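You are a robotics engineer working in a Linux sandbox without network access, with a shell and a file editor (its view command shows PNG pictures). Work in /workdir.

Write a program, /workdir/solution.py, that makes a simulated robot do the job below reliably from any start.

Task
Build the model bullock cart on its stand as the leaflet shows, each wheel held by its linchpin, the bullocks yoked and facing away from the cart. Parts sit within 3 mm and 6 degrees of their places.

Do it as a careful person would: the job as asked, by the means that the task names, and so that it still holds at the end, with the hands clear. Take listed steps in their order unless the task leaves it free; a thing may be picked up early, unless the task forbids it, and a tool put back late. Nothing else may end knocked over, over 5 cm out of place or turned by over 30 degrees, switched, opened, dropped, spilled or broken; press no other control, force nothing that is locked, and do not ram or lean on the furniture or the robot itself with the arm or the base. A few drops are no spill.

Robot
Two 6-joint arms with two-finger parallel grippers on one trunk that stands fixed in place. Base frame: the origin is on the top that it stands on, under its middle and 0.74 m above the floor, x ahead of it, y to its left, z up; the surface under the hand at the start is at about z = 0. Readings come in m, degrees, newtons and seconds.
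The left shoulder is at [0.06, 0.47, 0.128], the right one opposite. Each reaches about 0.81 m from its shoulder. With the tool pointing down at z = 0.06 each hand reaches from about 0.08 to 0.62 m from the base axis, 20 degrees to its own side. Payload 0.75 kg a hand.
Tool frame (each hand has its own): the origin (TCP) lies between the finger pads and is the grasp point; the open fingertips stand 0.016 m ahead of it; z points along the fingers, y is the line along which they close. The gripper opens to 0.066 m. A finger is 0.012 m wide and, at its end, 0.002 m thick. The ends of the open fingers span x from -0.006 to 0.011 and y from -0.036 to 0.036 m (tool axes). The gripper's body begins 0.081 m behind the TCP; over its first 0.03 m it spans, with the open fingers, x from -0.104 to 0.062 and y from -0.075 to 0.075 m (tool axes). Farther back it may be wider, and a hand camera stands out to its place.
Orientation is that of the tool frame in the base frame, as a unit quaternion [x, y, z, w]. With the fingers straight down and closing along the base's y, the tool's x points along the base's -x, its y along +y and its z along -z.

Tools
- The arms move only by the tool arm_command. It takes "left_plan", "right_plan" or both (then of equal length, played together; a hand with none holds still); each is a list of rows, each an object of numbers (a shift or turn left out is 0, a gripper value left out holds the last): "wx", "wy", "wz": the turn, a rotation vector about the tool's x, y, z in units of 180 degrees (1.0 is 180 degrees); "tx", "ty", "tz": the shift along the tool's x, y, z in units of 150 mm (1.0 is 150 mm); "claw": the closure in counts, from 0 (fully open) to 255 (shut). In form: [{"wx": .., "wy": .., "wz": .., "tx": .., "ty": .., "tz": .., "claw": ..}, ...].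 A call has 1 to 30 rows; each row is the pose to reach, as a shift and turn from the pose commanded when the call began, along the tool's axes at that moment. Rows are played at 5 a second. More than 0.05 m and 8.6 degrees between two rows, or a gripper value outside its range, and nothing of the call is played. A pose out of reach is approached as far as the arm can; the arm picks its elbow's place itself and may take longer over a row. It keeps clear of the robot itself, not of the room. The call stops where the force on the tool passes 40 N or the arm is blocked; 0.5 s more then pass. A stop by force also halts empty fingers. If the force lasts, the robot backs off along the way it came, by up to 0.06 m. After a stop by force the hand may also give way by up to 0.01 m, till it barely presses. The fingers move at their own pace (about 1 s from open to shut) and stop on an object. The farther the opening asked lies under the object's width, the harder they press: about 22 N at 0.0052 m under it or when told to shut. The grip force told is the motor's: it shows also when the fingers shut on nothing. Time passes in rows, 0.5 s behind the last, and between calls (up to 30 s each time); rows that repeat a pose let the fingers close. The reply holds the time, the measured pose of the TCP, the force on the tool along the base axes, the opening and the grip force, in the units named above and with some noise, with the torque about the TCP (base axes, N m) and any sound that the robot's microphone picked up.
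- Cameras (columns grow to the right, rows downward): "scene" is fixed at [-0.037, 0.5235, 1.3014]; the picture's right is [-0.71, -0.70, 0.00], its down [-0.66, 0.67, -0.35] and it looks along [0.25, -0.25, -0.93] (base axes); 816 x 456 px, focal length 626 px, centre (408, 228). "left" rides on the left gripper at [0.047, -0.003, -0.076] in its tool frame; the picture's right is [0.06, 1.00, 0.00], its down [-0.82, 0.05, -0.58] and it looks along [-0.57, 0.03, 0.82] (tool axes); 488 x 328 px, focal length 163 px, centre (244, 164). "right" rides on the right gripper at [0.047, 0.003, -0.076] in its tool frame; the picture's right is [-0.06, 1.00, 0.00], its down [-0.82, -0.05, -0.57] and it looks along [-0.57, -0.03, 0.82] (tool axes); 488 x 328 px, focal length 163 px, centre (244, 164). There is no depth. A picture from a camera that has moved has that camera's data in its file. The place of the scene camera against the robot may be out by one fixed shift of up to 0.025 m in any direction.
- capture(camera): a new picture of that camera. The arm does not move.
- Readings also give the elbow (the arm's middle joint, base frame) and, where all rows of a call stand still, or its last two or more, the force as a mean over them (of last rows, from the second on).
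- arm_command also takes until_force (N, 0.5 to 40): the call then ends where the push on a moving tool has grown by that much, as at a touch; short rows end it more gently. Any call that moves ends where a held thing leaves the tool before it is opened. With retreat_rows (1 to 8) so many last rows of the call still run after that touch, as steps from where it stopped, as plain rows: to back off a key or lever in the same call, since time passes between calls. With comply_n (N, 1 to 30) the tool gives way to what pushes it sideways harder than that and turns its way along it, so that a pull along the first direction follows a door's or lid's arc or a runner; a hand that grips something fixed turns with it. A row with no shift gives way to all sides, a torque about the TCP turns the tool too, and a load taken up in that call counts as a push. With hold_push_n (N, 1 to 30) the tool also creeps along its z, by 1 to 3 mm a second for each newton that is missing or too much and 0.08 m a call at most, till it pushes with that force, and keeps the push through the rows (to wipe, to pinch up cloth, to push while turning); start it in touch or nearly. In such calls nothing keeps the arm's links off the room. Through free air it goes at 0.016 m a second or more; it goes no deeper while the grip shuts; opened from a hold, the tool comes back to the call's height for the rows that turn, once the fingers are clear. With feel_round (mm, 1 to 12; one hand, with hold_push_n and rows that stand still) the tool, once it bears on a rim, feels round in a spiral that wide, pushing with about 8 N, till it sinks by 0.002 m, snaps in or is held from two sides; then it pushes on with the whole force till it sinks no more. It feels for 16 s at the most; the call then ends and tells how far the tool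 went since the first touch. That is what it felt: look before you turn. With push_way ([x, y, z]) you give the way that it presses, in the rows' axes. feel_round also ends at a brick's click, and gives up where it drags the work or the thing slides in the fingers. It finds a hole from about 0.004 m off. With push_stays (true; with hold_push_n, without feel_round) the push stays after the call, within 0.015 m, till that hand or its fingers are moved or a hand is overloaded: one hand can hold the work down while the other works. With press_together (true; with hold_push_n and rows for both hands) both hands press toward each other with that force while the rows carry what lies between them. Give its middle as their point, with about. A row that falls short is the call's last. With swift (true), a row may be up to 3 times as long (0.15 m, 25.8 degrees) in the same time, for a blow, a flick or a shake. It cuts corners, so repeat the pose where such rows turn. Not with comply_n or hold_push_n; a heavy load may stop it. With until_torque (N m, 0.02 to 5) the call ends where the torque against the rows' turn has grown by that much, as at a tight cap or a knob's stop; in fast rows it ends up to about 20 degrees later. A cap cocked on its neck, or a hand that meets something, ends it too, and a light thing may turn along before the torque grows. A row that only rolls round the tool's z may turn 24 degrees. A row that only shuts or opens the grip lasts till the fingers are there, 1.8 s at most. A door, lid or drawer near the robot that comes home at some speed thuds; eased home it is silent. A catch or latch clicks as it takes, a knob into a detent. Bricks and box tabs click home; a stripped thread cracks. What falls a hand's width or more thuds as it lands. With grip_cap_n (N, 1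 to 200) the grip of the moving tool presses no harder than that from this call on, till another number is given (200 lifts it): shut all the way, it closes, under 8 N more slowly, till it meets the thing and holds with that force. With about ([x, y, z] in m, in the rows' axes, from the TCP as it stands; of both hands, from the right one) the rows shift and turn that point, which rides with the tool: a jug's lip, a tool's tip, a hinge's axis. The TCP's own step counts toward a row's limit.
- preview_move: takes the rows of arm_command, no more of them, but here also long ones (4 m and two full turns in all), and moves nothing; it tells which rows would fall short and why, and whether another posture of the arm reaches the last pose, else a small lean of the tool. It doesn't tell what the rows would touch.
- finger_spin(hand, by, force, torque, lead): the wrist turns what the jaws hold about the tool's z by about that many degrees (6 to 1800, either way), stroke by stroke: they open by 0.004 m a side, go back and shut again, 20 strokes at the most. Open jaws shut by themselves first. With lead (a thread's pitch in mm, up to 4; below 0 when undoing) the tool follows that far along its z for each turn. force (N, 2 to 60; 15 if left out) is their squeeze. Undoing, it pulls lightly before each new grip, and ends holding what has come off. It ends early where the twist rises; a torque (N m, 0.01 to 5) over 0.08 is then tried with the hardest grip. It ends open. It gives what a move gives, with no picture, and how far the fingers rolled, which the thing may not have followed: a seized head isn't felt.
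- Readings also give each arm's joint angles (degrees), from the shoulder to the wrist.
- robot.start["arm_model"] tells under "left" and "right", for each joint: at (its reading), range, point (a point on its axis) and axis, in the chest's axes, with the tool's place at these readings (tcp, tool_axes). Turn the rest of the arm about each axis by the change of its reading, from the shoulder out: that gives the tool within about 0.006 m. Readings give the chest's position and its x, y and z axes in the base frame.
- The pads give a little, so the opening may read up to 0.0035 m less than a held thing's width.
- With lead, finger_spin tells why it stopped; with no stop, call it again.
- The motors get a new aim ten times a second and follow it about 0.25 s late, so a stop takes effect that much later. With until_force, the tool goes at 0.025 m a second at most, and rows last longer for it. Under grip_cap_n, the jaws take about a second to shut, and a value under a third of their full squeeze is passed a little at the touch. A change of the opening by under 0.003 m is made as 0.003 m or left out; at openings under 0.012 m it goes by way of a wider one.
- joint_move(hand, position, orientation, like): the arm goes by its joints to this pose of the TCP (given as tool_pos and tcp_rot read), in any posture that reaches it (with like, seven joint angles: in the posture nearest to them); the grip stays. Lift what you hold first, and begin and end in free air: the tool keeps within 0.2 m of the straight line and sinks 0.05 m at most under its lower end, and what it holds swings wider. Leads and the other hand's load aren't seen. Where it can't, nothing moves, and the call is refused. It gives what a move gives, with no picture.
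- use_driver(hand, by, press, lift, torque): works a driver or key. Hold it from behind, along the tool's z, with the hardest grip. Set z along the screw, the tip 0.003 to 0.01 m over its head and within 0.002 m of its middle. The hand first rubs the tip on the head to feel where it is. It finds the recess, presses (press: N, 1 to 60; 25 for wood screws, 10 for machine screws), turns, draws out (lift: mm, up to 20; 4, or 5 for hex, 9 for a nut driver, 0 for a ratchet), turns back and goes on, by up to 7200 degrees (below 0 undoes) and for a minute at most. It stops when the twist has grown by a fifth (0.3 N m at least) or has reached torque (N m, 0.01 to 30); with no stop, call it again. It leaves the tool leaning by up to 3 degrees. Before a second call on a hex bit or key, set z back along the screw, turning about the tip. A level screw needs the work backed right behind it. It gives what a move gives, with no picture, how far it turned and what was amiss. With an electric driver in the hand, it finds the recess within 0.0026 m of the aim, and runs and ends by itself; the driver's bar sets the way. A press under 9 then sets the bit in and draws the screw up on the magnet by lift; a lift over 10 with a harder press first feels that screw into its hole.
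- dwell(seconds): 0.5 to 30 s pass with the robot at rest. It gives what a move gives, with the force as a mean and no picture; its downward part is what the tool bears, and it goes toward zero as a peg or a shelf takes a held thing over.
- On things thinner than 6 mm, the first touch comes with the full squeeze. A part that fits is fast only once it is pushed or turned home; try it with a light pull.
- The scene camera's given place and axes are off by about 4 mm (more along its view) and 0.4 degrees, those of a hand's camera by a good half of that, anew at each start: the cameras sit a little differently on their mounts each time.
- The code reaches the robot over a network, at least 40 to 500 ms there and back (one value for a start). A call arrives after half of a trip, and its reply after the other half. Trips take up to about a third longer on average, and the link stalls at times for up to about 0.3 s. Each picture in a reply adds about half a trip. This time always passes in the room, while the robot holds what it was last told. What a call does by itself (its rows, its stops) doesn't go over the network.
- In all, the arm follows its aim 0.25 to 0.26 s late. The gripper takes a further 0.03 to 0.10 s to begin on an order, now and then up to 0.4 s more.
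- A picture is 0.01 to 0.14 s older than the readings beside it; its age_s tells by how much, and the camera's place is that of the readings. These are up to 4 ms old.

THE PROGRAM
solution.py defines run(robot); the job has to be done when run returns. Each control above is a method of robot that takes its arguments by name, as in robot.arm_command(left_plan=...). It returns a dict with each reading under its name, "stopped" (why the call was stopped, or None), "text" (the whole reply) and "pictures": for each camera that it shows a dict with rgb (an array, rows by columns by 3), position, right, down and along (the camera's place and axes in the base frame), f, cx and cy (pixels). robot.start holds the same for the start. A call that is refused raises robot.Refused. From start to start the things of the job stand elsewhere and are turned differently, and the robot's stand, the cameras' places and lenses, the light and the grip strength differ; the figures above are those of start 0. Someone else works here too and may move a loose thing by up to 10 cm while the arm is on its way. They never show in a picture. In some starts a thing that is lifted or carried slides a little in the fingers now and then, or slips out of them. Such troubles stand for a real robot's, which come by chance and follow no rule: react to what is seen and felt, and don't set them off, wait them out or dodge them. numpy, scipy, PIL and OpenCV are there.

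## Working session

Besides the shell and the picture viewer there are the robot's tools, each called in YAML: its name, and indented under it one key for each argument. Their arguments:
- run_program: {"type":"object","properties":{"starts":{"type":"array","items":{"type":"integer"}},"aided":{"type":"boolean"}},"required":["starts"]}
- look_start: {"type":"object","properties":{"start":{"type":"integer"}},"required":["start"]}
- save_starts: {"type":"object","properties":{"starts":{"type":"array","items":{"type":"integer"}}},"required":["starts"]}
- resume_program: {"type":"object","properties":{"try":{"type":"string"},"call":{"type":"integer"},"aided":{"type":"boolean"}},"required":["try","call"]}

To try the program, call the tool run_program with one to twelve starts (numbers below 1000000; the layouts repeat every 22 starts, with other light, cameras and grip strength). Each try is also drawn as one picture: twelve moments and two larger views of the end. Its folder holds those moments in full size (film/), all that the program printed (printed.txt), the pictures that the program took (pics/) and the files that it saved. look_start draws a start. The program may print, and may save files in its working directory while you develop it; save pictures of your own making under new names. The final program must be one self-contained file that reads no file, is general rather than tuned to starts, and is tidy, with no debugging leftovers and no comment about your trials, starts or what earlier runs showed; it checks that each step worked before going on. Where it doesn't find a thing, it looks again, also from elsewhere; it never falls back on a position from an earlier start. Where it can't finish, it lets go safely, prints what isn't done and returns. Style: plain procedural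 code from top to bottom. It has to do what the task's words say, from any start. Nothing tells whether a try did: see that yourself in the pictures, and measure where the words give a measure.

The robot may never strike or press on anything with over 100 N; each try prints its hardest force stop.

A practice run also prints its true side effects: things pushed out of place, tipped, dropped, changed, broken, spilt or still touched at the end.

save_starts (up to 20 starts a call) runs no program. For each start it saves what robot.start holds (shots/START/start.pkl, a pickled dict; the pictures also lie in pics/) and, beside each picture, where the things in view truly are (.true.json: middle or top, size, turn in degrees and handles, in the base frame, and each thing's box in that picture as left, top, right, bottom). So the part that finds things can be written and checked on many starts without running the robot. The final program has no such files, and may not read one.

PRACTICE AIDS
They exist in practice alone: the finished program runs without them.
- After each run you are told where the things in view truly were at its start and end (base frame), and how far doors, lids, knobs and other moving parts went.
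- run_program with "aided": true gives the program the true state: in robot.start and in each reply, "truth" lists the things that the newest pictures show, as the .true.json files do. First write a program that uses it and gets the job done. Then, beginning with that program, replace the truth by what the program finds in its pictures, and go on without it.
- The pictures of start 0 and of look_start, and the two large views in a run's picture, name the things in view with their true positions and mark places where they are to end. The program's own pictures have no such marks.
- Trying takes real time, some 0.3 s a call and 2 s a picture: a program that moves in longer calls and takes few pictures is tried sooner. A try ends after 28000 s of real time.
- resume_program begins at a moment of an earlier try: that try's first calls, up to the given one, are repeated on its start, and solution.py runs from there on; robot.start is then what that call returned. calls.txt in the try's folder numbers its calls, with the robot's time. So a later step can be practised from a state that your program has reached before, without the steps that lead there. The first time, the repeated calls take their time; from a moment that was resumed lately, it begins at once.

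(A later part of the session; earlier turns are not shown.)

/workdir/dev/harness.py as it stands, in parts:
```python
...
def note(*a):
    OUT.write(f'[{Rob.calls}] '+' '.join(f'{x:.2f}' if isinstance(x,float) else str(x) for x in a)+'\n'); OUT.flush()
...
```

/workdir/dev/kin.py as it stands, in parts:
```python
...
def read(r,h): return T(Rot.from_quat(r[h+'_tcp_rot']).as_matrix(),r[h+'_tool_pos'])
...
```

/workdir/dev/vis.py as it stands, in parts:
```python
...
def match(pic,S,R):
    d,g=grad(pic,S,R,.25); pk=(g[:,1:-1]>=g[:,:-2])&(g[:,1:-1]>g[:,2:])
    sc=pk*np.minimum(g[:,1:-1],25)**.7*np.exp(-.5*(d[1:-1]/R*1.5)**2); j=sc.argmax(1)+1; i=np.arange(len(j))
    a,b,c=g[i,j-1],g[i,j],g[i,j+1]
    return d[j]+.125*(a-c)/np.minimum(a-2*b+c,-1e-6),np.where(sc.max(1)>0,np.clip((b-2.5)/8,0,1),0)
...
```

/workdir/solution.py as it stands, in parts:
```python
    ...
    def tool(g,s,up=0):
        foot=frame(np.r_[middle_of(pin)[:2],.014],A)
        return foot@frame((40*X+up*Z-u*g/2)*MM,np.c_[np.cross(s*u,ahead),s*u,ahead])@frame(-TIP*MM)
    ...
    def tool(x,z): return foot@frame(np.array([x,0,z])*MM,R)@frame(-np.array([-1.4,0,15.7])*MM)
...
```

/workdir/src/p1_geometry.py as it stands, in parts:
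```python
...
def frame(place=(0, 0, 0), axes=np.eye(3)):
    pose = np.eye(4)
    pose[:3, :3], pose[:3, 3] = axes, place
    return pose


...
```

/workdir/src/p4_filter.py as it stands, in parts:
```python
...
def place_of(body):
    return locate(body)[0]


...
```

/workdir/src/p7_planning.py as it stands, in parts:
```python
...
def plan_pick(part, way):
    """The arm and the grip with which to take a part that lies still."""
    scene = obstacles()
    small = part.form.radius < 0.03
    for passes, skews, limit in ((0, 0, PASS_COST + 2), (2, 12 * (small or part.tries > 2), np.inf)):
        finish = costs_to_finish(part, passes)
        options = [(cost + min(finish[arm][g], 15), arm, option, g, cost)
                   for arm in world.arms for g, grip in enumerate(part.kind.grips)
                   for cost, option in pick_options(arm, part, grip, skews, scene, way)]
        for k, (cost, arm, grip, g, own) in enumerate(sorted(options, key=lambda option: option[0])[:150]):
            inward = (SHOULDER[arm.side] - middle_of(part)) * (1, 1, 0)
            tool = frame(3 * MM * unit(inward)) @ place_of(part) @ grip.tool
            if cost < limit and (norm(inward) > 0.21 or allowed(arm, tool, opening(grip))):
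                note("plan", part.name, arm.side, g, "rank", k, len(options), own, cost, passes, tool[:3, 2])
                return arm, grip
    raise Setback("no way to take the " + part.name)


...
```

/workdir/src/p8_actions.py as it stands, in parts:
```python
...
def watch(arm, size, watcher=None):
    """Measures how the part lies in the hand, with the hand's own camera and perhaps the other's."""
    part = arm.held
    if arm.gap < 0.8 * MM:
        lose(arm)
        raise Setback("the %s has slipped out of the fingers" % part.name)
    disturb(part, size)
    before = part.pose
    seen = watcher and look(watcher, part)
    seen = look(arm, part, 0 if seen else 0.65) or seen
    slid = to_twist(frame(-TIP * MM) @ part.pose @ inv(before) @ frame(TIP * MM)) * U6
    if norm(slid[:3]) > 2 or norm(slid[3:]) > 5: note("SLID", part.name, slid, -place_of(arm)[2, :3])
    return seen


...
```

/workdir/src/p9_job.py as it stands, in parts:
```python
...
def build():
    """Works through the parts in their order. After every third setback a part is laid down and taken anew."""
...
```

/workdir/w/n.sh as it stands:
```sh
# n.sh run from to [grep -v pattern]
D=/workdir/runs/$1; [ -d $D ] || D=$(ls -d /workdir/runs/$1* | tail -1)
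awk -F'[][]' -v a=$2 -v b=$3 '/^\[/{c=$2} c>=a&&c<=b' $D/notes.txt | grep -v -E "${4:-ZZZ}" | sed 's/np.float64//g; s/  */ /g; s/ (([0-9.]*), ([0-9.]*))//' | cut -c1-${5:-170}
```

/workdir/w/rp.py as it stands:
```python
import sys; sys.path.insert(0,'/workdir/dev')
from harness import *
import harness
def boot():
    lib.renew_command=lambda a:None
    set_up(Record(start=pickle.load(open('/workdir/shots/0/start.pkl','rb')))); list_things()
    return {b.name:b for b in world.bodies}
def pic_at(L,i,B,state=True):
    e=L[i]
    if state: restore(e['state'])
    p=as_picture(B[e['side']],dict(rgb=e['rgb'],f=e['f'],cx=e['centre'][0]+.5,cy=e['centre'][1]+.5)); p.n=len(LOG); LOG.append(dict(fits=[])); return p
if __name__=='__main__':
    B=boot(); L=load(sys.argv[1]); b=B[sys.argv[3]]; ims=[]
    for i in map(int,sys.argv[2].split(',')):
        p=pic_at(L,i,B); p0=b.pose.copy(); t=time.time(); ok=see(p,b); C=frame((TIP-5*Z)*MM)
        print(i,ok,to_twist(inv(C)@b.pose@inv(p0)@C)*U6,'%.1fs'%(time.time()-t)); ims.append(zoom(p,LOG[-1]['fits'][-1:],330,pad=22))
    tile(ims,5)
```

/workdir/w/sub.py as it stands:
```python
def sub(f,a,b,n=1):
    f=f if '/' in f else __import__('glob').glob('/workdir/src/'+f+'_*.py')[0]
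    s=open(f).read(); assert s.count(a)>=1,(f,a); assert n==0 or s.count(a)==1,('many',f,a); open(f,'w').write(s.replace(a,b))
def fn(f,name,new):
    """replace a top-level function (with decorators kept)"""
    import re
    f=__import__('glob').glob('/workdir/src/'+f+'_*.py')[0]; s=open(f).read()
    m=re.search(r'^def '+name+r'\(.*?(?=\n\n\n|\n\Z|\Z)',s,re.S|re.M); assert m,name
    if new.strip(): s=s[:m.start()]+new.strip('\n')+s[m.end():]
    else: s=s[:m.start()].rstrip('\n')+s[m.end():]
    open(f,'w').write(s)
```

```bash
cd /workdir; cp -r src w/src_c5; cat > w/build.py <<'E'
# build.py [out]: the self-contained program
import glob,re,sys,ast,builtins
out=sys.argv[1] if len(sys.argv)>1 else '/workdir/solution.py'
text=open('/workdir/src/head.txt').read()+''.join(open(f).read() for f in sorted(glob.glob('/workdir/src/p*.py')))
L=[l for l in text.split('\n') if not re.match(r'\s*(note|log_fit|log_try|checkpoint|say)\(',l) and not l.endswith('# dev')]
text='\n'.join(L); tree=ast.parse(text); open(out,'w').write(text)
for i,l in enumerate(L):
    if len(l)>120: print('long',len(l),l.strip()[:60])
top={}
for n in tree.body:
    if isinstance(n,(ast.FunctionDef,ast.ClassDef)):
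        if n.name in top: print('twice',n.name)
        top[n.name]=n
    elif isinstance(n,ast.Assign):
        for t in ast.walk(ast.Tuple(n.targets)):
            if isinstance(t,ast.Name):
                if t.id in top: print('twice',t.id)
                top[t.id]=n
    elif isinstance(n,(ast.Import,ast.ImportFrom)):
        for a in n.names: top[(a.asname or a.name).split('.')[0]]=n
used={n.id for n in ast.walk(tree) if isinstance(n,ast.Name) and isinstance(n.ctx,ast.Load)}
print('unused',[k for k in top if k not in used and k!='run'])
for f in tree.body:
    if isinstance(f,ast.FunctionDef):
        st={n.id for n in ast.walk(f) if isinstance(n,ast.Name) and isinstance(n.ctx,ast.Store)}|{a.arg for a in ast.walk(f) if isinstance(a,ast.arg)}|{n.name for n in ast.walk(f) if isinstance(n,(ast.FunctionDef,ast.ExceptHandler)) and n is not f and n.name}
        ld={n.id for n in ast.walk(f) if isinstance(n,ast.Name) and isinstance(n.ctx,ast.Load)}
        if st-ld-{'_'}: print(f.name,'unused',st-ld-{'_'})
        if ld-st-set(top)-set(dir(builtins)): print(f.name,'UNDEFINED',ld-st-set(top)-set(dir(builtins)))
print(len(L),'lines')
E
cat > src/head.txt <<'E'
"""Builds the model bullock cart on its stand, in the leaflet's order.

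The hands' cameras find the things by fitting their shapes to the edges in the pictures, and one filter keeps the
poses of the things and the errors of the arms. Each part is taken, passed to the other hand if need be, measured in
the fingers, aimed at its seat by sight, put in and looked at again. A step that fails is tried anew.
"""
E
python3 - <<'E'
import sys; sys.path.insert(0,'w')
from sub import *
sub('p8',"    before = part.pose\n","    before = part.pose  # dev\n")
sub('p8',"@ frame(TIP * MM)) * U6\n","@ frame(TIP * MM)) * U6  # dev\n")
sub('p8',"slid, -place_of(arm)[2, :3])\n","slid, -place_of(arm)[2, :3])  # dev\n")
sub('p7',"(cost + min(finish[arm][g], 15), arm, option, g, cost)","(cost + min(finish[arm][g], 15), arm, option)")
sub('p7',"for k, (cost, arm, grip, g, own) in enumerate(sorted(options, key=lambda option: option[0])[:150]):","for cost, arm, grip in sorted(options, key=lambda option: option[0])[:150]:")
sub('p7','note("plan", part.name, arm.side, g, "rank", k, len(options), own, cost, passes, tool[:3, 2])','note("plan", part.name, arm.side, "w", grip.width / MM, grip.tool[:3, 2], len(options), cost, passes, tool[:3, 2])')
E
python3 w/build.py w/out.py; sh w/n.sh 027_start12 0 9999 'settle|views| pic|identify|^left|^right|^chest' 150 | head -150
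```

```text
long 122 merit = ((here >= before) & (here > after)) * np.minimum(her
long 121 poses.append(frame(-apply(axes, form.middle) * (1, 1, 0) - a
long 121 if all(norm(apply(pose, corners) - apply(other, corners), ax
long 121 grips=grips((0, 0, 29), Y, -Z, 11.5, [0, 15, 30], 6, 0, 10) 
long 126 + grips((0, 0, 29), Y, -Z, 11.5, [70, 90, 105], 3, 0.3, 8) +
long 122 twins=[frame()], rests=[UP, OVER, (-90, 0, 0)], feet=[(-30, 
long 121 twins=[frame()], rests=[UP, (180, 0, 0)], feet=[(x, 0, 0) fo
long 121 part.feet, part.depth, part.tolerance = np.array(part.kind.f
long 121 poses.append(frame(spot) @ turn(Z, chance.uniform(0, 7)) @ c
unused []
sightings unused {'score'}
2059 lines
[50] CHECKPOINT 50 survey real 404
[52] plan left wheel left 0 rank 0 18 0.70 1.94 0 [-0. 0.01 -1. ]
[62] at grip [-0.38 0.61 -0.03 -0.16 -0.14 -0.45]
[63] gap 4.30 5.20
[65] lifted [-0.28 -0.02 -0.17 -0.11 0.2 -0.16] 4.30
[65] CHECKPOINT 65 left wheel real 421
[65] seat left 1.21 [ 0.49 0.06 -0.87]
[69] shown 1 0.25
[74] CHECKPOINT 74 standoff real 441
[76] aim 9.42 doubt 0.23 0.27 [54.39 9.2 0.9 ]
[79] aim 2.20 doubt 0.21 0.24 [42.93 2.15 0.33]
[82] aim 0.31 doubt 0.20 0.22 [38.04 0.32 0.21]
[85] entered [24. 0.57 0.22] hand [ 0.36 -23.95 0.49 0.07 -0.33 -0.21]
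[88] entered [-0.09 0.6 0.31] hand [ 0.62 0.25 0.43 0.3 -0.45 -0.09]
[93] released True [-0.11 0.82 0.2 ] 0.28
[93] CHECKPOINT 93 left wheel done real 464
[97] plan right wheel left 0 rank 0 20 0.70 1.36 0 [-0. 0. -1.]
[106] at grip [ 0.4 0.17 0.75 -0.06 0.25 -0.14]
[107] gap 4.30 5.20
[109] lifted [ 0.6 -0.04 0.81 -0.12 0.31 -0.04] 4.30
[109] CHECKPOINT 109 right wheel real 477
[109] seat left 0.69 [-0.01 0. -1. ]
[113] shown 1 0.23
[119] CHECKPOINT 119 standoff real 499
[121] aim 5.28 doubt 0.26 0.27 [53.29 5.12 0.42]
[124] aim 0.85 doubt 0.25 0.32 [43.1 0.75 0.58]
[127] entered [22.91 0.93 0.63] hand [-0.39 22.86 -0.81 -0.17 0.04 -0.6 ]
[130] entered [0.17 0.38 0.39] hand [-0.39 0.1 0.13 -0.18 0.05 -0.35]
[135] released True [-0.08 0.36 0.84] 0.44
[135] CHECKPOINT 135 right wheel done real 516
[141] plan left linchpin left 18 rank 0 28 2.74 8.51 2 [ 0.14 0.22 -0.97]
[154] something is in the way of the left hand
[154] CHECKPOINT 154 left linchpin real 542
[158] plan left linchpin left 18 rank 1 53 1.94 7.71 2 [ 0.02 0.01 -1. ]
[169] at grip [ 0.18 0.2 0.7 0.15 0.04 -0.27]
[170] gap 4.70 5.50
[172] lifted [ 0.56 0.38 0.03 0.9 -1.56 0.9 ] 4.70
[172] CHECKPOINT 172 left linchpin real 559
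[172] held inf 5.96 5 18
[186] at grip [-0.55 0.38 -0.11 0.29 0.28 0.29]
[187] gap 10.90 11.50
[191] passed [-0.88 0.02 -0.49 -0.08 1.39 0.4 ] 10.90
[191] CHECKPOINT 191 left linchpin real 580
[191] seat right 3.58 [-0.06 0.48 -0.88]
[197] shown 1 0.40
[199] shown 2 0.31
[204] CHECKPOINT 204 standoff real 594
[206] aim 5.31 doubt 0.28 0.30 [36.81 2.9 0.26]
[211] aim 0.58 doubt 0.26 0.28 [22.44 0.54 1.13]
[221] aim 1.66 doubt 0.26 0.29 [17.4 1.41 0.48]
[226] aim 0.20 doubt 0.27 0.29 [15.68 0.2 0.42]
[229] entered [10.41 0.38 0.69] hand [-5.16 -0.1 -9.04 0.44 0.14 -0.58]
[232] entered [0.3 0.6 0.4] hand [-0.15 -0.38 -0.26 0.26 -0.03 -0.36]
[237] released True [-1. 2.64 1.53] 1.54
[241] inspected True [-1.26 2.36 1.75] 0.62
[243] inspected True [-1.1 2.63 1. ] 0.47
[243] nudge 1 1.60 [ 0. -0.64 -0.77] False
[248] lean [-2.23 0.13 -0.31] 0.32 TRUE 8 [0.397, 0.041, 0.068]
[251] caged [ 1.31 1.43 -2.07] 12.70
[253] lean [ 3.15 0.23 -0.74] 0.32 TRUE 8 [0.394, 0.041, 0.068]
[256] caged [-0.69 -0.3 1.41] 12.70
[258] lean [-2.67 0.19 -0.56] 0.32 TRUE 8 [0.397, 0.041, 0.068]
[263] caged [0.67 1.31 0.15] 12.70
[265] lean [ 1.55 0.21 -0.48] 0.32 TRUE 5 [0.395, 0.041, 0.068]
[266] CHECKPOINT 266 left linchpin done real 648
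[271] plan right linchpin left 15 rank 0 117 1.32 9.03 2 [-0.25 -0.04 -0.97]
[276] !! arm_command None t: 626.8 left hand out of reach, approached as far as the arm can: row 9 (row 9: the arm would meet the robot's body; short 
[278] the left arm was stopped near its goal
[278] CHECKPOINT 278 right linchpin real 656
[283] plan right linchpin left 25 rank 2 116 1.93 9.37 2 [ 0.03 0.01 -1. ]
[290] at grip [-0.23 -0. 0.04 -0.07 0.67 0.22]
[291] gap 36.00 37.00
[293] lifted [-0.43 -0.25 0.07 -0.5 1.78 1.61] 36.00
[293] CHECKPOINT 293 right linchpin real 666
[293] held inf 7.52 21 23
[309] at grip [-0.3 0.19 0.55 -0.01 -0.08 -2.55]
[310] gap 4.70 5.50
[314] passed [ 1.49 -0.16 0.55 0.07 -2.03 -1.46] 4.70
[314] CHECKPOINT 314 right linchpin real 685
[314] held inf 4.43 5 18
[333] at grip [ 0.31 -0.17 -1.11 -0.17 0.4 -0.77]
[334] gap 10.50 11.50
[338] passed [ 0.18 -0.1 -1.27 -1.18 1.29 -0.1 ] 10.50
[338] CHECKPOINT 338 right linchpin real 708
[338] seat left 1.74 [ 0.08 -0.47 -0.88]
[344] shown 1 0.41
[346] shown 2 0.31
[351] CHECKPOINT 351 standoff real 725
[353] aim 3.01 doubt 0.32 0.34 [36.17 0.61 0.72]
[356] aim 0.59 doubt 0.30 0.33 [19.08 1.03 1.2 ]
[359] aim 0.17 doubt 0.30 0.32 [17.42 0.81 0.93]
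[362] entered [8.26 0.94 0.58] hand [-3.56 -0.54 -7.48 0.3 -0. -0.67]
[365] entered [2.06 0.21 0.46] hand [-0.73 0.04 -1.93 0.01 -0.26 -0.77]
[368] entered [-0.2 0.92 0.15] hand [ 0.21 -0.94 0.11 -0.13 0.02 0.08]
[373] released True [-1.07 1.65 7.75] 0.52
[373] nudge 0 0.41 [ 0. 0.5 -0.87] False
[378] lean [ 2.79 -0.02 -0.26] 0.31 TRUE 8 [0.38, 0.16, 0.068]
[381] caged [-0.96 -0.13 0.81] 12.40
[383] lean [-2.39 -0.22 -0.45] 0.31 TRUE 8 [0.383, 0.16, 0.068]
[386] caged [ 0.71 0.39 -0.27] 12.70
[388] lean [ 2.03 -0.19 -0.34] 0.31 TRUE 6 [0.381, 0.16, 0.068]
[401] caged [-0.84 -0.41 0.54] 12.70
[403] lean [ 0.11 -0.29 -0.35] 0.31 TRUE 2 [0.382, 0.16, 0.068]
[404] CHECKPOINT 404 right linchpin done real 761
[406] plan white bullock left 9 rank 0 45 0.20 1.32 0 [-0. 0. -1.]
[416] at grip [ 0.49 0.11 0.47 0.02 -0.22 0.04]
[417] gap 22.30 25.50
[419] lifted [ 0.71 -0.15 0.68 -0.43 -0.02 0.06] 22.30
[419] CHECKPOINT 419 white bullock real 773
[419] seat left 1.20 [-0. 0.01 -1. ]
[423] shown 1 0.27
[425] shown 2 0.23
[429] CHECKPOINT 429 standoff real 785
[430] aim 3.79 doubt 0.31 0.33 [22.56 0.63 0.54]
[434] aim 0.88 doubt 0.30 0.33 [15.53 1.33 1.09]
[443] aim 1.04 doubt 0.30 0.33 [11.57 0.3 0.65]
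[450] aim 0.28 doubt 0.30 0.32 [12.71 0.69 0.87]
[452] entered [4.25 0.68 0.28] hand [ 0.65 0.26 -4.28 -0.26 -0.1 -0. ]
[454] entered [0.67 0.48 0.15] hand [ 0.49 -0.07 -0.69 -0.1 -0.07 -0.09]
[458] released True [0.39 0.38 0.12] 0.55
[458] CHECKPOINT 458 white bullock done real 810
[462] plan black bullock right 11 rank 0 46 0.27 1.92 0 [ 0.26 -0. -0.96]
[471] at grip [-0.09 -0.05 -0.59 0.03 -0.1 -0.28]
[472] gap 22.30 25.50
[474] lifted [ 0.24 0.15 0.13 0.37 0.05 -0.47] 22.30
[474] CHECKPOINT 474 black bullock real 826
[474] seat right 1.68 [ 0.26 0.02 -0.97]
[478] shown 1 0.27
[481] shown 2 0.25
[486] CHECKPOINT 486 standoff real 843
[488] aim 5.99 doubt 0.21 0.24 [32.47 1.35 0.33]
[492] aim 0.82 doubt 0.20 0.23 [19.77 1.41 1.56]
[502] aim 1.00 doubt 0.19 0.22 [11.55 0.66 0.66]
[512] aim 0.65 doubt 0.19 0.22 [11.46 0.43 0.38]
[522] aim 0.91 doubt 0.19 0.22 [14.06 0.35 0.72]
[532] aim 1.77 doubt 0.19 0.21 [12.68 2. 0.61]
[535] entered [6.88 1.37 0.24] hand [-2.83 0.61 -6.43 -0.13 -0.18 0.08]
[535] miss black bullock 6.88
[538] aim 0.93 doubt 0.25 0.28 [19.76 1.52 0.34]
[543] aim 0.77 doubt 0.21 0.23 [15. 0.86 0.83]
[553] aim 1.94 doubt 0.19 0.22 [14.43 2.32 0.75]
[563] aim 0.86 doubt 0.19 0.22 [13.99 1.15 0.66]
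[573] aim 1.70 doubt 0.19 0.21 [10.66 1.74 0.27]
[579] aim 0.20 doubt 0.19 0.21 [11.51 0.58 0.4 ]
[582] entered [6.68 0.88 0.06] hand [-2.27 0.41 -6.32 -0.05 -0.02 0. ]
[585] entered [0.43 0.51 0.08] hand [-0.43 0.23 -0.33 -0.02 -0.01 -0.07]
[590] released True [0.26 0.82 0.22] 0.23
[590] CHECKPOINT 590 black bullock done real 948
[594] plan bed right 5 rank 0 15 0.98 7.79 2 [-0.5 -0.01 -0.87]
[601] at grip [ 0.11 -0.32 0.13 -0.19 0.01 -0.11]
```

```bash
cd /workdir; sh w/n.sh 027_start12 601 9999 'settle|views| pic|identify|^left|^right|^chest|CHECKPOINT|shown' 130 | head -150; python3 w/fin.py 027
```

```text
[601] at grip [ 0.11 -0.32 0.13 -0.19 0.01 -0.11]
[602] gap 54.90 56.00
[604] lifted [ 0.17 -0.05 0.28 -0.63 0.2 -0.07] 54.90
[604] held inf 6.82 20 0
[615] at grip [-0.44 0.39 0.42 -0.26 0.19 -0.57]
[616] gap 11.20 11.80
[620] passed [-0.59 -0.12 0.71 -0.28 0.32 -0.23] 10.90
[620] seat left 1.11 [ 0.5 0.05 -0.86]
[629] no clear way for the left arm
[629] held inf 7.05 25 0
[646] at grip [-0.03 0.42 0.3 0.09 -0.38 0.38]
[647] gap 54.90 56.00
[651] passed [ 0. 0.21 0.44 0.52 -0.4 0.24] 54.90
[651] held inf 3.26 8 0
[664] at grip [-0.09 -0.03 0.25 0.13 0.13 -0.05]
[665] gap 54.90 56.00
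[669] passed [-0.92 -0.21 0.43 -0.47 -0. -0.13] 54.90
[669] seat left 0.89 [ 0. -0.01 -1. ]
[682] aim 2.88 doubt 0.20 0.24 [36.73 0.34 0.59]
[685] aim 0.73 doubt 0.19 0.24 [20.07 0.76 1.21]
[695] aim 1.16 doubt 0.20 0.24 [14.78 0.87 0.41]
[702] aim 0.22 doubt 0.20 0.24 [14.45 0.42 0.5 ]
[705] entered [6.87 0.34 0.47] hand [ 0.26 -0.41 -6.88 0.36 -0.3 0.08]
[708] entered [0.5 0.46 0.22] hand [ 0.2 0.13 -0.49 0.15 -0.13 -0.08]
[713] released True [0.39 0.63 0.15] 0.29
[717] plan left rail right 15 rank 0 113 0.87 5.21 2 [ 0.71 0.01 -0.71]
[725] at grip [-0.29 0.01 -0.14 0.19 0.27 -0.25]
[726] gap 4.00 4.70
[728] lifted [-0.2 -0.05 0.46 1.05 -0.3 -0.06] 4.00
[728] held 4.51 5.82 48 0
[728] seat right 4.51 [ 0.71 0.07 -0.7 ]
[741] aim 2.40 doubt 0.26 0.30 [32.81 1.52 0.41]
[749] SLID left rail [ 2.3 0.1 2.61 0.23 -1.2 -0.52] [ 0.71 -0. 0.7 ]
[749] aim 0.72 doubt 0.34 0.36 [13.04 0.41 1.49]
[759] SLID left rail [ 4.3 -0.14 3.39 0.62 2.59 0.21] [ 0.7 -0.01 0.72]
[759] aim 3.40 doubt 0.38 0.40 [6.82 2.18 2.45]
[768] aim 0.79 doubt 0.30 0.32 [12.68 0.45 0.57]
[776] aim 0.66 doubt 0.27 0.29 [11.91 0.53 0.47]
[786] aim 0.93 doubt 0.25 0.27 [10.84 0.67 0.19]
[789] entered [5.94 0.19 0.48] hand [-4.37 -0.02 -4.03 -0.31 0.28 -0.25]
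[792] entered [1.5 0.45 0.47] hand [-1.47 -0.22 -0.63 -0.12 0.32 -0.32]
[797] released True [-0.01 0.42 0.45] 0.37
[801] plan right rail right 48 rank 0 115 0.99 5.20 2 [-0.5 -0. -0.87]
[810] at grip [ 0.09 0.1 0.19 -0.2 0.02 -0.11]
[811] gap 4.00 4.70
[813] lifted [-0.31 0.07 0.75 -0.16 -1.83 -0.05] 4.00
[813] held inf 4.22 15 1
[837] at grip [ 1.19 -0.38 0.05 0.16 0.13 1.6 ]
[838] gap 4.00 4.70
[842] passed [ 0.27 -0.04 -0.64 0.42 0.94 0.32] 4.00
[842] seat left 1.52 [ 0.69 0.07 -0.72]
[857] aim 3.17 doubt 0.26 0.31 [33.3 1.21 0.79]
[860] aim 0.72 doubt 0.25 0.29 [15.4 0.11 0.91]
[868] aim 0.44 doubt 0.25 0.28 [12.68 0.46 0.79]
[872] aim 0.76 doubt 0.25 0.28 [12.88 0.25 0.62]
[882] aim 1.40 doubt 0.24 0.26 [11.95 1.35 0.97]
[892] aim 1.07 doubt 0.24 0.27 [12.41 0.67 0.5 ]
[895] entered [4.34 0.25 0.19] hand [-3.11 0.11 -3.02 -0.11 -0.14 0.07]
[898] entered [0.09 0.32 0.27] hand [ 0.2 -0.15 -0.31 0.12 -0.23 0.02]
[903] released True [0.32 0.43 1.39] 0.37
[907] plan doll left 2 rank 0 86 0.23 0.97 0 [-0.21 -0.13 -0.97]
[914] at grip [-0.54 0.34 0.27 0.04 -0.08 0.42]
[915] gap 12.70 14.00
[917] lifted [-0.7 0.02 2.67 0.07 2.23 -0.08] 12.70
[917] seat left 0.81 [ 0.29 0.04 -0.96]
[929] aim 3.31 doubt 0.27 0.29 [32.03 1.11 0.49]
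[934] aim 0.78 doubt 0.24 0.26 [17.53 1.13 0.91]
[938] aim 0.16 doubt 0.23 0.24 [12.52 0.39 0.19]
[941] entered [2.81 0.49 0.61] hand [ 0.53 -0.37 -2.77 0.53 -0.01 0.38]
[944] entered [0.07 0.76 1.21] hand [-0.48 -0.13 -0.34 0.42 -1.12 0.21]
[949] released True [-0.08 0.68 1.44] 0.36
[953] plan yoke right 2 rank 0 43 0.30 2.66 0 [-0.02 0.25 -0.97]
[962] at grip [ 0.03 -0.04 0.29 0. -0.11 0.21]
[963] gap 12.40 13.00
[965] lifted [0.63 0.22 0.51 0.7 0.06 0.14] 12.40
[965] seat right 2.52 [-0.04 0.26 -0.96]
[976] aim 5.37 doubt 0.19 0.32 [38.44 4.28 0.79]
[982] aim 1.32 doubt 0.17 0.27 [21.84 1.28 0.97]
[989] aim 0.31 doubt 0.17 0.26 [18.76 0.52 0.4 ]
[992] entered [10.12 0.47 0.16] hand [ 2.52 0.33 -9.81 -0.06 -0.05 0.14]
[995] entered [0.1 0.84 0.18] hand [ 0.01 0.85 -0.11 0.03 0.02 -0.18]
[1000] released True [-0.13 0.89 0.57] 0.52
[1004] inspected True [-0.31 1.16 0.53] 0.68
[1006] inspected True [-0.25 1.14 0.77] 0.59
[1008] inspected True [0.25 0.94 0.22] 0.63
[1010] inspected True [0.14 0.98 0.12] 0.54
[1012] inspected True [0.93 3.33 9.33] 3.61
[1014] inspected True [-0.09 3.14 8.81] 1.63
[1016] inspected True [-0.28 3.11 8.3 ] 1.30
[1018] inspected True [-1.8 4.74 13.04] 3.03
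[1020] inspected True [-0.52 0.27 0.66] 0.78
[1022] inspected True [-0.63 0.27 0.84] 0.70
[1024] inspected True [-0.46 0.32 1.17] 0.50
[1024] nudge 0 0.61 [ 0. 0.64 -0.77] False
[1027] lean [-0.34 -0.13 -0.14] 0.31 TRUE 3 [0.382, 0.16, 0.068]
[1030] inspected True [0.59 0.24 1.09] 0.61
[1032] inspected True [0.76 0.21 0.94] 0.50
[1034] inspected True [0.14 0.1 0.58] 0.59
[1036] inspected True [0.32 0.45 0.66] 0.52
[1038] inspected True [-0.16 0.51 1.48] 0.53
[1040] inspected True [-0.14 0.17 1. ] 0.56
[1042] inspected True [-0.08 0.4 0.52] 0.79
[1044] inspected True [-0.16 0.23 1.79] 1.50
[1046] inspected True [-0.05 0.24 1.4 ] 0.73
[1048] inspected True [-0.21 0.3 1.39] 0.61
[1050] inspected True [-0.09 1.08 0.31] 0.67
[1052] inspected True [-0.1 0.99 0.39] 0.58
[1052] review ['left linchpin']
[1054] plan left linchpin right 4 rank 0 133 2.20 5.49 2 [ 0.09 0.31 -0.95]
[1063] at grip [ 0.24 0.05 0.41 0.26 0.34 -0.07]
[1064] gap 10.50 11.50
[1066] lifted [ 1.81 0.46 -2.31 -0.15 -0.14 -0.24] 10.50
[1066] seat right 3.20 [-0.06 0.5 -0.87]
[1083] aim 3.74 doubt 0.33 0.35 [38.08 1.06 0.43]
[1087] aim 0.55 doubt 0.34 0.36 [19.64 1.03 0.54]
[1097] aim 0.42 doubt 0.35 0.37 [16.4 0.33 0.24]
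[1100] entered [10.64 0.57 0.21] hand [ 3.57 0.33 -10.05 -0.16 -0.17 0.09]
[1103] entered [4.99 0.63 0.36] hand [ 1.95 0.12 -4.61 -0.41 -0.02 0.11]
[1106] entered [-0.54 0.81 0.52] hand [ 0.03 -0.56 0.63 -0.24 0.48 0.09]
[1111] released True [-0.08 3.03 3.16] 2.30
[1115] inspected True [-0.53 3.03 2.49] 2.28
[1117] inspected True [-1.63 2.68 2.55] 0.87
[1119] inspected True [-1.48 2.74 2.31] 0.79
[1121] inspected True [-1.43 2.81 2.11] 0.77
[1121] nudge 1 1.53 [ 0. -0.5 -0.87] False
[1126] lean [ 2.86 0.04 -0.31] 0.31 TRUE 8 [0.394, 0.042, 0.068]
[1131] caged [-0.75 -0.22 0.44] 12.40
[1133] lean [-1.53 0.18 -0.33] 0.31 TRUE 5 [0.396, 0.042, 0.068]
[1138] inspected True [-0.38 1.17 0.95] 0.82
[1140] inspected True [-0.35 1.73 0.27] 1.18
[1142] inspected True [-0.33 1.59 0.35] 0.80
[1144] inspected True [-0.34 1.27 0.17] 0.61
[1146] inspected True [0.13 0.85 0.17] 0.61
[1148] inspected True [0.19 0.77 0.13] 0.49
[1150] inspected True [-0.5 0.86 4.57] 0.76
[1152] inspected True [-0.47 0.9 4.52] 0.63
[1154] inspected True [-0.63 0.98 4.77] 0.53
[1154] nudge 1 1.66 [ 0. -0.5 -0.87] False
[1159] lean [-1.45 0.05 -0.13] 0.31 TRUE 5 [0.396, 0.042, 0.068]
[1164] inspected True [-0.4 0.33 1.2 ] 0.78
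[1166] inspected True [-0.65 0.23 1.72] 0.51
[1166] nudge 0 0.46 [ 0. 0.34 -0.94] False
[1169] lean [-0.45 -0.07 -0.05] 0.31 TRUE 3 [0.382, 0.16, 0.068]
[1172] inspected True [0.63 0.28 0.88] 0.60
[1174] inspected True [0.54 0.32 1.07] 0.44
[1176] inspected True [0.31 0.4 0.35] 0.55
[1178] inspected True [0.08 1.01 0.59] 0.47
[1180] inspected True [-0.05 0.59 0.94] 0.74
[1182] inspected True [-0.22 0.72 0.6 ] 0.45
[1184] inspected True [-0.77 0.51 0.94] 0.53
027_start1 whee 1.3/0/0 whee 1.3/0/0 linc 1.8/8/0! linc -- bull -- bull -- bed -- rail -- rail -- doll -- yoke --
027_start10 whee 1.1/0/0 whee 0.7/0/0 linc 0.8/2/0 linc 0.5/3/0 bull 0.4/0/0 bull 0.3/0/0 bed 0.4/0/0 rail 0.6/0/0 rail 0.5/0/0 doll 1.1/0/0 yoke 0.2/0/0
027_start12 whee 1.7/0/0 whee 1.1/0/0 linc 2.2/5/0 linc 0.8/3/0 bull 1.1/0/1 bull 0.9/0/0 bed 1.1/0/0 rail 1.2/0/0 rail 1.5/0/0 doll 1.5/0/0 yoke 2.4/0/0
027_start2 whee 0.9/0/0 whee 0.5/0/0 linc -- linc -- bull -- bull -- bed -- rail -- rail -- doll -- yoke --
```

```bash
cd /workdir; for d in runs/027*; do grep END $d/notes.txt; grep -c ' pic' $d/notes.txt; tail -1 $d/calls.txt | cut -c1-100; grep -c capture $d/calls.txt; done; du -sh runs; df -h /workdir | tail -1; sh w/n.sh 027_start2 0 9999 'settle|views| pic|identify|^left|^right|^chest|CHECKPOINT|shown|aim' 170 | sed -n '18,75p'
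```

```text
[516] END real 942 cpu 368 rss 594 MB
133
516 1054.1 s joint_move
177
[1018] END real 1361 cpu 442 rss 718 MB
288
1018 1938.9 s joint_move
390
[1196] END real 1560 cpu 412 rss 587 MB
368
1196 2718.4 s joint_move
444
[216] END real 618 cpu 266 rss 523 MB
43
216 391.2 s joint_move
67
4.0G	runs
/dev/vda        252G  6.0G   76G   8% /
[132] inspected True [0.09 0.98 0.09] 0.38
[135] plan left linchpin left 25 rank 0 115 1.56 8.23 2 [ 0. 0. -1.]
[143] at grip [-0.53 -0.39 -0.09 0.05 0.06 0.36]
[144] gap 35.70 37.00
[146] lifted [-0.22 0.25 -0.26 0.81 0.84 0.47] 35.70
[146] held inf 6.66 5 18
[159] at grip [-0.5 0.41 0.47 0.01 0.02 -0.3 ]
[160] gap 12.10 11.50
[164] passed [-0.16 -0.88 0.75 -0.19 -0.05 0.53] 11.70
[164] seat right 4.02 [-0.05 0.5 -0.87]
[165] !! arm_command stopped in row 3 (left hand): the force on the tool passed its limit at 43 N (the readings are from after the stop) (hand on the other arm); the comm
[166] the left arm was stopped on its way
[166] seat right 4.48 [-0.05 0.5 -0.87]
[167] !! arm_command stopped in row 4 (left hand): the force on the tool passed its limit at 52 N (the readings are from after the stop) (hand on the other arm); the comm
[168] the left arm was stopped on its way
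[168] held 4.75 9.57 21 0
[168] seat right 4.75 [-0.05 0.5 -0.87]
[169] !! arm_command stopped in row 4 (left hand): the force on the tool passed its limit at 57 N (the readings are from after the stop) (hand on the other arm); the comm
[170] the left arm was stopped on its way
[171] !! arm_command stopped in row 3 (left hand): the force on the tool passed its limit at 57 N (the readings are from after the stop) (hand on the other arm); the comm
[172] seat right 4.10 [-0.05 0.5 -0.87]
[173] !! arm_command stopped in row 3 (left hand): the force on the tool passed its limit at 46 N (the readings are from after the stop) (hand on the other arm); the comm
[174] the left arm was stopped on its way
[174] seat right 4.10 [-0.05 0.5 -0.87]
[175] !! arm_command stopped in row 3 (left hand): the force on the tool passed its limit at 46 N (the readings are from after the stop) (hand on the other arm); the comm
[176] the left arm was stopped on its way
[176] held 4.56 9.77 20 11
[176] seat right 4.56 [-0.05 0.5 -0.87]
[177] !! arm_command stopped in row 3 (left hand): the force on the tool passed its limit at 57 N (the readings are from after the stop) (hand on the other arm); the comm
[178] the left arm was stopped on its way
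[179] !! arm_command stopped in row 3 (left hand): the force on the tool passed its limit at 60 N (the readings are from after the stop) (hand on the other arm); the comm
[180] held 5.74 9.74 21 13
[180] seat right 5.74 [-0.18 0.47 -0.87]
[181] !! arm_command stopped in row 3 (left hand): the force on the tool passed its limit at 55 N (the readings are from after the stop) (hand on the other arm); the comm
[182] the left arm was stopped on its way
[182] held 4.94 9.66 21 23
[182] seat right 4.94 [ 0.08 0.5 -0.87]
[183] !! arm_command stopped in row 3 (left hand): the force on the tool passed its limit at 50 N (the readings are from after the stop) (hand on the other arm); the comm
[184] the left arm was stopped on its way
[184] seat right 4.40 [-0.05 0.5 -0.87]
[185] !! arm_command stopped in row 3 (left hand): the force on the tool passed its limit at 56 N (the readings are from after the stop) (hand on the other arm); the comm
[186] the left arm was stopped on its way
[187] !! arm_command stopped in row 3 (left hand): the force on the tool passed its limit at 46 N (the readings are from after the stop) (hand on the other arm); the comm
[188] held 4.54 9.66 20 10
[188] seat right 4.54 [-0.05 0.5 -0.87]
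[189] !! arm_command stopped in row 3 (left hand): the force on the tool passed its limit at 45 N (the readings are from after the stop) (hand on the other arm); the comm
[190] the left arm was stopped on its way
[190] seat right 4.09 [-0.05 0.5 -0.87]
[191] !! arm_command stopped in row 3 (left hand): the force on the tool passed its limit at 55 N (the readings are from after the stop) (hand on the other arm); the comm
[192] the left arm was stopped on its way
[192] held 4.62 9.72 21 13
[192] seat right 4.62 [-0.05 0.5 -0.87]
[193] !! arm_command stopped in row 3 (left hand): the force on the tool passed its limit at 56 N (the readings are from after the stop) (hand on the other arm); the comm
[194] the left arm was stopped on its way
[195] !! arm_command stopped in row 3 (left hand): the force on the tool passed its limit at 58 N (the readings are from after the stop) (hand on the other arm); the comm
[196] seat right 4.22 [-0.05 0.5 -0.87]
[197] !! arm_command stopped in row 3 (left hand): the force on the tool passed its limit at 59 N (the readings are from after the stop) (hand on the other arm); the comm
[198] the left arm was stopped on its way
```

```bash
cd /workdir; sh w/n.sh 027_start12 488 580 'views| pic|identify|^left|^right|^chest|CHECKPOINT|shown' 130 | head -70
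```

```text
[488] aim 5.99 doubt 0.21 0.24 [32.47 1.35 0.33]
[489] settle 0 1.69 [ 0.05 0.34 0. -0.12 0.37 0.23] [0. 1. 1. 1. 1. 1.]
[490] settle 1 0.69 [-0.1 -0.6 0.37 0.26 -0.42 0.15] [1. 1. 0. 1. 1. 0.]
[492] aim 0.82 doubt 0.20 0.23 [19.77 1.41 1.56]
[493] settle 0 1.14 [ 0.11 0.38 0.03 -0.12 0.21 0.09] [1. 1. 1. 1. 1. 0.]
[494] settle 1 1.13 [-0.05 -0.31 -0.05 0.19 -0.17 0.06] [1. 1. 1. 1. 1. 0.]
[495] settle 2 0.36 [ 0.02 0.19 -0.11 -0.1 0.14 -0.04] [1. 1. 1. 1. 1. 0.]
[496] settle 3 0.70 [-0.14 -0.15 0.02 0.21 -0.16 -0.01] [1. 1. 1. 1. 1. 0.]
[497] settle 4 0.61 [ 0.13 -0.4 0.6 -0.19 -0.48 0.06] [1. 1. 0. 1. 1. 0.]
[498] settle 5 1.08 [ 0.05 0.25 -0.12 -0.07 0.35 -0.04] [1. 1. 1. 1. 1. 0.]
[499] settle 6 2.32 [ 0.23 0.01 -0.44 -0.05 0.2 -0.03] [1. 1. 1. 1. 1. 0.]
[500] settle 7 1.07 [ 0.03 -0.39 0.86 -0.01 -0.54 0.2 ] [1. 1. 1. 1. 1. 0.]
[502] aim 1.00 doubt 0.19 0.22 [11.55 0.66 0.66]
[503] settle 0 1.50 [-0.13 -0.32 0.52 0.22 -0.19 -0.17] [1. 1. 1. 0. 1. 1.]
[504] settle 1 2.11 [ 0.1 0.35 -0.28 0.1 -0.06 -0.06] [1. 1. 1. 1. 1. 1.]
[505] settle 2 0.36 [ 0.01 -0.13 0.07 -0.08 -0.11 0.1 ] [1. 1. 1. 1. 1. 0.]
[506] settle 3 0.41 [-0.03 0.03 0.12 0.06 -0.03 0.06] [0. 1. 1. 1. 1. 0.]
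[507] settle 4 0.63 [-0.09 0.13 -0.18 0.12 0.03 -0.17] [1. 1. 1. 1. 1. 0.]
[508] settle 5 0.78 [ 0.21 0.46 -0.57 -0.29 0.51 0.13] [1. 1. 1. 1. 1. 1.]
[509] settle 6 0.83 [ 0.04 -0.23 0. 0.08 -0.02 -0.04] [1. 1. 1. 1. 1. 1.]
[510] settle 7 0.62 [-0.01 0.09 -0.03 -0.08 0.12 -0.04] [1. 1. 0. 1. 0. 0.]
[512] aim 0.65 doubt 0.19 0.22 [11.46 0.43 0.38]
[513] settle 0 1.53 [-0.13 -0.11 -0.12 0.04 -0.14 0.19] [1. 1. 0. 1. 1. 0.]
[514] settle 1 0.93 [ 0.11 0.3 -0.18 -0.07 0.13 0.22] [1. 1. 1. 1. 1. 1.]
[515] settle 2 0.85 [ 0.08 0.3 -0.3 0.03 0.34 -0.21] [1. 1. 1. 1. 1. 1.]
[516] settle 3 0.60 [-0.1 0.19 -0.27 0.18 0.34 -0.2 ] [1. 1. 1. 1. 1. 1.]
[517] settle 4 1.69 [ 0.16 -0.13 0.37 0.01 -0.21 0.08] [1. 1. 1. 1. 1. 1.]
[518] settle 5 1.66 [-0.06 0.02 -0.48 -0.1 0.16 0.09] [1. 1. 1. 0. 1. 0.]
[519] settle 6 1.42 [ 0.21 -0.27 0.63 -0.27 -0.29 0.2 ] [1. 1. 1. 1. 1. 0.]
[520] settle 7 0.94 [ 0.04 -0.49 0.54 -0. -0.31 -0.05] [1. 1. 1. 1. 1. 1.]
[522] aim 0.91 doubt 0.19 0.22 [14.06 0.35 0.72]
[523] settle 0 1.66 [-0.04 -0.23 0.49 -0.06 -0.11 0.06] [1. 1. 1. 1. 1. 0.]
[524] settle 1 1.99 [-0.02 0.07 -0.33 0.15 -0.14 -0.01] [1. 1. 1. 1. 1. 0.]
[525] settle 2 0.87 [ 0.05 0.19 -0.27 -0.28 0.15 -0.01] [1. 1. 1. 1. 1. 0.]
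[526] settle 3 1.25 [ 0.07 0.32 -0.43 0.13 0.46 0.03] [1. 1. 1. 1. 1. 0.]
[527] settle 4 1.68 [-0.22 -0.2 0.03 0.11 -0.12 0.15] [1. 1. 1. 1. 1. 0.]
[528] settle 5 0.73 [ 0.11 -0.13 0.18 -0.13 -0.02 0.19] [1. 1. 1. 1. 1. 1.]
[529] settle 6 1.45 [ 0.07 -0.2 0.25 0.16 -0.17 0.11] [1. 1. 1. 1. 0. 1.]
[530] settle 7 1.77 [-0.12 0.12 -0.28 -0.11 0.15 0.02] [1. 1. 1. 1. 1. 0.]
[532] aim 1.77 doubt 0.19 0.21 [12.68 2. 0.61]
[535] entered [6.88 1.37 0.24] hand [-2.83 0.61 -6.43 -0.13 -0.18 0.08]
[535] miss black bullock 6.88
[538] aim 0.93 doubt 0.25 0.28 [19.76 1.52 0.34]
[539] settle 0 1.27 [-0.03 -0. 0.19 0.16 0.1 0.07] [0. 1. 1. 1. 1. 1.]
[540] settle 1 2.74 [-0.1 0.05 -0.52 -0.17 -0.01 -0.02] [1. 1. 1. 1. 1. 0.]
[541] settle 2 0.63 [ 0.06 -0.01 0.23 -0.02 -0.11 0.1 ] [1. 1. 1. 1. 0. 0.]
[543] aim 0.77 doubt 0.21 0.23 [15. 0.86 0.83]
[544] settle 0 1.22 [ 0.04 -0.05 -0.24 0.01 -0.02 -0.03] [1. 1. 1. 0. 1. 1.]
[545] settle 1 2.00 [-0.03 -0.05 0.61 -0.03 -0.17 -0.2 ] [1. 1. 1. 0. 0. 0.]
[546] settle 2 2.84 [ 0.24 -0.11 -0.11 -0.16 -0.35 0.12] [1. 1. 1. 1. 1. 1.]
[547] settle 3 1.60 [-0.13 0.18 0.1 0.1 0.12 -0.39] [1. 1. 1. 1. 1. 1.]
[548] settle 4 1.13 [-0.09 -0.02 -0.21 0.11 -0.03 0.18] [1. 1. 1. 1. 1. 1.]
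[549] settle 5 0.82 [ 0.11 0.23 -0.07 -0.13 0.23 -0.03] [1. 1. 1. 1. 1. 1.]
[550] settle 6 1.42 [-0.12 0.3 -0.5 -0.03 0.34 -0.1 ] [1. 1. 1. 1. 1. 0.]
[551] settle 7 2.01 [-0.13 -0.08 -0.3 -0.13 0.12 0.02] [1. 1. 1. 1. 1. 0.]
[553] aim 1.94 doubt 0.19 0.22 [14.43 2.32 0.75]
[554] settle 0 0.63 [-0.01 0.12 0.09 -0.05 0. -0.14] [1. 1. 1. 1. 1. 0.]
[555] settle 1 0.91 [ 0.12 -0.01 -0.14 -0.15 -0. 0.09] [1. 1. 1. 1. 0. 1.]
[556] settle 2 1.12 [ 0.05 0.05 0.2 0.06 0. -0.09] [1. 1. 1. 1. 0. 0.]
[557] settle 3 1.41 [-0.24 -0.05 -0.14 0.24 -0.03 -0.11] [1. 1. 1. 1. 0. 0.]
[558] settle 4 1.03 [ 0.06 -0.5 -0.01 0.01 -0.11 -0.04] [1. 1. 1. 1. 1. 0.]
[559] settle 5 0.43 [ 0.05 0.08 0.13 -0.02 -0.09 0.05] [1. 1. 0. 0. 1. 0.]
[560] settle 6 0.54 [-0. 0.07 0.04 0.09 0.05 0.06] [1. 1. 1. 0. 1. 0.]
[561] settle 7 0.83 [ 0.05 -0.09 -0.15 -0.29 0.15 0.13] [0. 1. 1. 1. 1. 0.]
[563] aim 0.86 doubt 0.19 0.22 [13.99 1.15 0.66]
[564] settle 0 1.48 [-0.06 0.32 -0.44 0.09 0.05 -0.12] [1. 1. 1. 1. 1. 1.]
[565] settle 1 0.76 [ 0.07 -0.18 -0.2 0.02 0.18 -0.02] [1. 1. 1. 1. 1. 0.]
[566] settle 2 1.04 [ 0.01 -0.35 0.31 -0.03 -0.05 -0. ] [1. 1. 1. 0. 1. 0.]
[567] settle 3 1.23 [ 0.01 -0.26 0.78 0.02 -0.47 -0.12] [1. 1. 1. 1. 1. 0.]
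[568] settle 4 1.08 [-0.1 -0.14 0.31 0.04 -0.14 -0.09] [1. 1. 1. 0. 1. 1.]
```

```bash
cd /workdir; grep -h -E "SLID|slipped|left the tool|looking for" runs/02[2-7]*/notes.txt | cut -c1-150 | head -30; cat w/d2.py; cat w/rp.py
```

```text
[171] SLID left linchpin [ -3.9    0.23   0.84  -0.22 -15.28   0.29] [-0.25  0.    0.97]
[203] SLID left linchpin [ -3.11  -0.2    0.89   1.77 -13.11   0.45] [-0.23  0.    0.97]
[209] looking for left linchpin
[313] SLID right linchpin [-2.13  0.13  0.62 -0.48 -8.67 -0.26] [0.25 0.71 0.66]
[322] SLID right linchpin [ 0.66 -0.03  0.69  0.24  5.27  0.06] [-0.41  0.01  0.91]
[331] SLID right linchpin [ -2.45   0.34   0.68  -1.07 -10.21  -0.51] [-0.24  0.01  0.97]
[335] SLID right linchpin [ 2.48 -0.31 -1.68  0.97  9.1   1.8 ] [-0.24  0.01  0.97]
[352] SLID right linchpin [-2.88  0.36  1.79 -0.91 -9.94  0.44] [-0.23  0.02  0.97]
[355] SLID right linchpin [ 1.05  0.01  1.01 -0.7   9.45  0.82] [-0.23  0.02  0.97]
[359] SLID right linchpin [ -0.63  -0.23  -1.68  -3.22 -23.86  -0.69] [-0.24  0.03  0.97]
[372] SLID right linchpin [-2.07  0.41  0.73 -0.94 -9.9  -1.59] [-0.23  0.02  0.97]
[375] SLID right linchpin [-0.86 -0.47  0.1   3.34 -5.33  2.39] [-0.23  0.02  0.97]
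[382] looking for right linchpin
[418] SLID right linchpin [ 0.37  0.42  3.34 -0.23 13.31 -0.33] [-0.68  0.01  0.73]
[433] SLID right linchpin [-2.05  0.16  3.44 -0.81 -2.98  1.68] [-0.64  0.02  0.77]
[438] SLID right linchpin [ 1.12  0.11  0.75 -0.84 13.42 -0.8 ] [-0.67  0.02  0.74]
[456] SLID right linchpin [ 1.91 -0.11  1.3  -1.93  4.92 -1.64] [-0.64  0.03  0.77]
[463] looking for right linchpin
[823] SLID left rail [ 3.25  0.84  2.43 -0.6   4.74 -1.04] [0.71 0.02 0.7 ]
[840] SLID left rail [ 3.28  0.78  2.58 -1.21  5.75 -1.09] [0.71 0.01 0.71]
[843] SLID left rail [-3.29 -0.23 -2.71 -0.12 -5.05  0.52] [0.7  0.01 0.71]
[888] SLID left rail [ 4.14  0.32  5.82 -0.09  2.91 -0.58] [0.72 0.03 0.7 ]
[892] SLID left rail [-1.27 -1.34 -3.2   1.58 -3.99  0.98] [0.75 0.01 0.66]
[916] SLID left rail [ 3.27  1.58  5.28 -1.43  7.85 -1.3 ] [0.69 0.02 0.72]
[923] looking for left rail
[965] SLID left rail [-2.48  0.48  2.44 -1.3   1.23  0.23] [ 0.43 -0.01  0.9 ]
[968] SLID left rail [ 2.42 -0.18 -1.94  1.1  -1.28 -0.46] [ 0.43 -0.01  0.9 ]
[983] SLID left rail [-3.59 -0.24 -1.39 -1.33 -1.6   1.  ] [ 0.43 -0.    0.91]
[987] SLID left rail [ 3.53 -0.07  1.71  1.42  1.77 -0.79] [0.41 0.02 0.91]
[1012] SLID left rail [-0.5   0.19  2.9   0.72 -1.12 -0.12] [ 0.43 -0.01  0.9 ]
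# offline survey replay: d2.py N run...
import sys; sys.path.insert(0,'/workdir/w')
from rp import *
def corners_err(b,pose,T):
    cs=b.form.corners[::len(b.form.corners)//8]
    return min([norm(apply(pose@tw,cs)-apply(t,cs),axis=1).max() for tw in b.twins for t in T]+[999e-3])/MM
for run in sys.argv[2:]:
    B=boot(); L=load(run); P=[]; TR={}; N=int(sys.argv[1])
    for e in L[:22]:
        for t in e['truth'] or []:
            if t['name'] in NAMES and not any(norm(np.array(t['centre'])-u['centre'])<.012 for u in TR.setdefault(t['name'],[])) and len(TR[t['name']])<len(NAMES[t['name']]): TR[t['name']].append(t)
    for i in range(min(N,len(L))):
        for a in world.arms: d=L[i]['state']['bodies'][a.name]; set_joints(a,d['joints']); a.gap=float(d['gap']); a.form=hand_shape(a.gap)
        p=pic_at(L,i,B,False); p.i=i
        if i<4: see(p,p.arm,0)
        if i not in(0,2): P.append(p)
    out=[]; lib.note=lambda *a:out.append(a)
    for b in world.landmarks+sorted(world.parts,key=lambda b:-b.form.radius):
        T=[truth_pose(t) for k,v in NAMES.items() if b.name in v or 'board' in k and 'board' in b.name for t in TR.get(k,[])]
        t0=time.time(); H=identify(b,P,2); A=truth_pose(TR['cart stand'][0])@inv(place_of(world.stand))
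        if b.name=='second board':
            corners=np.vstack([apply(place_of(body),body.form.corners) for body in world.landmarks]); put(world.leaflet,frame((corners[:,0].max()+0.01,middle_of(world.stand)[1],0)),spread(1,1))
        e=corners_err(b,A@place_of(b),T) if b.known else -1
        if not b.known or e>8 or 'pin' in b.name: print(run[4:],b.name,b.known,'err %.1f'%e,'%.0fs'%(time.time()-t0),out[-1][3],'hunch',[int(min([norm(apply(A,h)-apply(t,b.form.middle)) for t in T]+[9])/MM) for h in H],flush=True)
import sys; sys.path.insert(0,'/workdir/dev')
from harness import *
import harness
def boot():
    lib.renew_command=lambda a:None
    set_up(Record(start=pickle.load(open('/workdir/shots/0/start.pkl','rb')))); list_things()
    return {b.name:b for b in world.bodies}
def pic_at(L,i,B,state=True):
    e=L[i]
    if state: restore(e['state'])
    p=as_picture(B[e['side']],dict(rgb=e['rgb'],f=e['f'],cx=e['centre'][0]+.5,cy=e['centre'][1]+.5)); p.n=len(LOG); LOG.append(dict(fits=[])); return p
if __name__=='__main__':
    B=boot(); L=load(sys.argv[1]); b=B[sys.argv[3]]; ims=[]
    for i in map(int,sys.argv[2].split(',')):
        p=pic_at(L,i,B); p0=b.pose.copy(); t=time.time(); ok=see(p,b); C=frame((TIP-5*Z)*MM)
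        print(i,ok,to_twist(inv(C)@b.pose@inv(p0)@C)*U6,'%.1fs'%(time.time()-t)); ims.append(zoom(p,LOG[-1]['fits'][-1:],330,pad=22))
    tile(ims,5)
```

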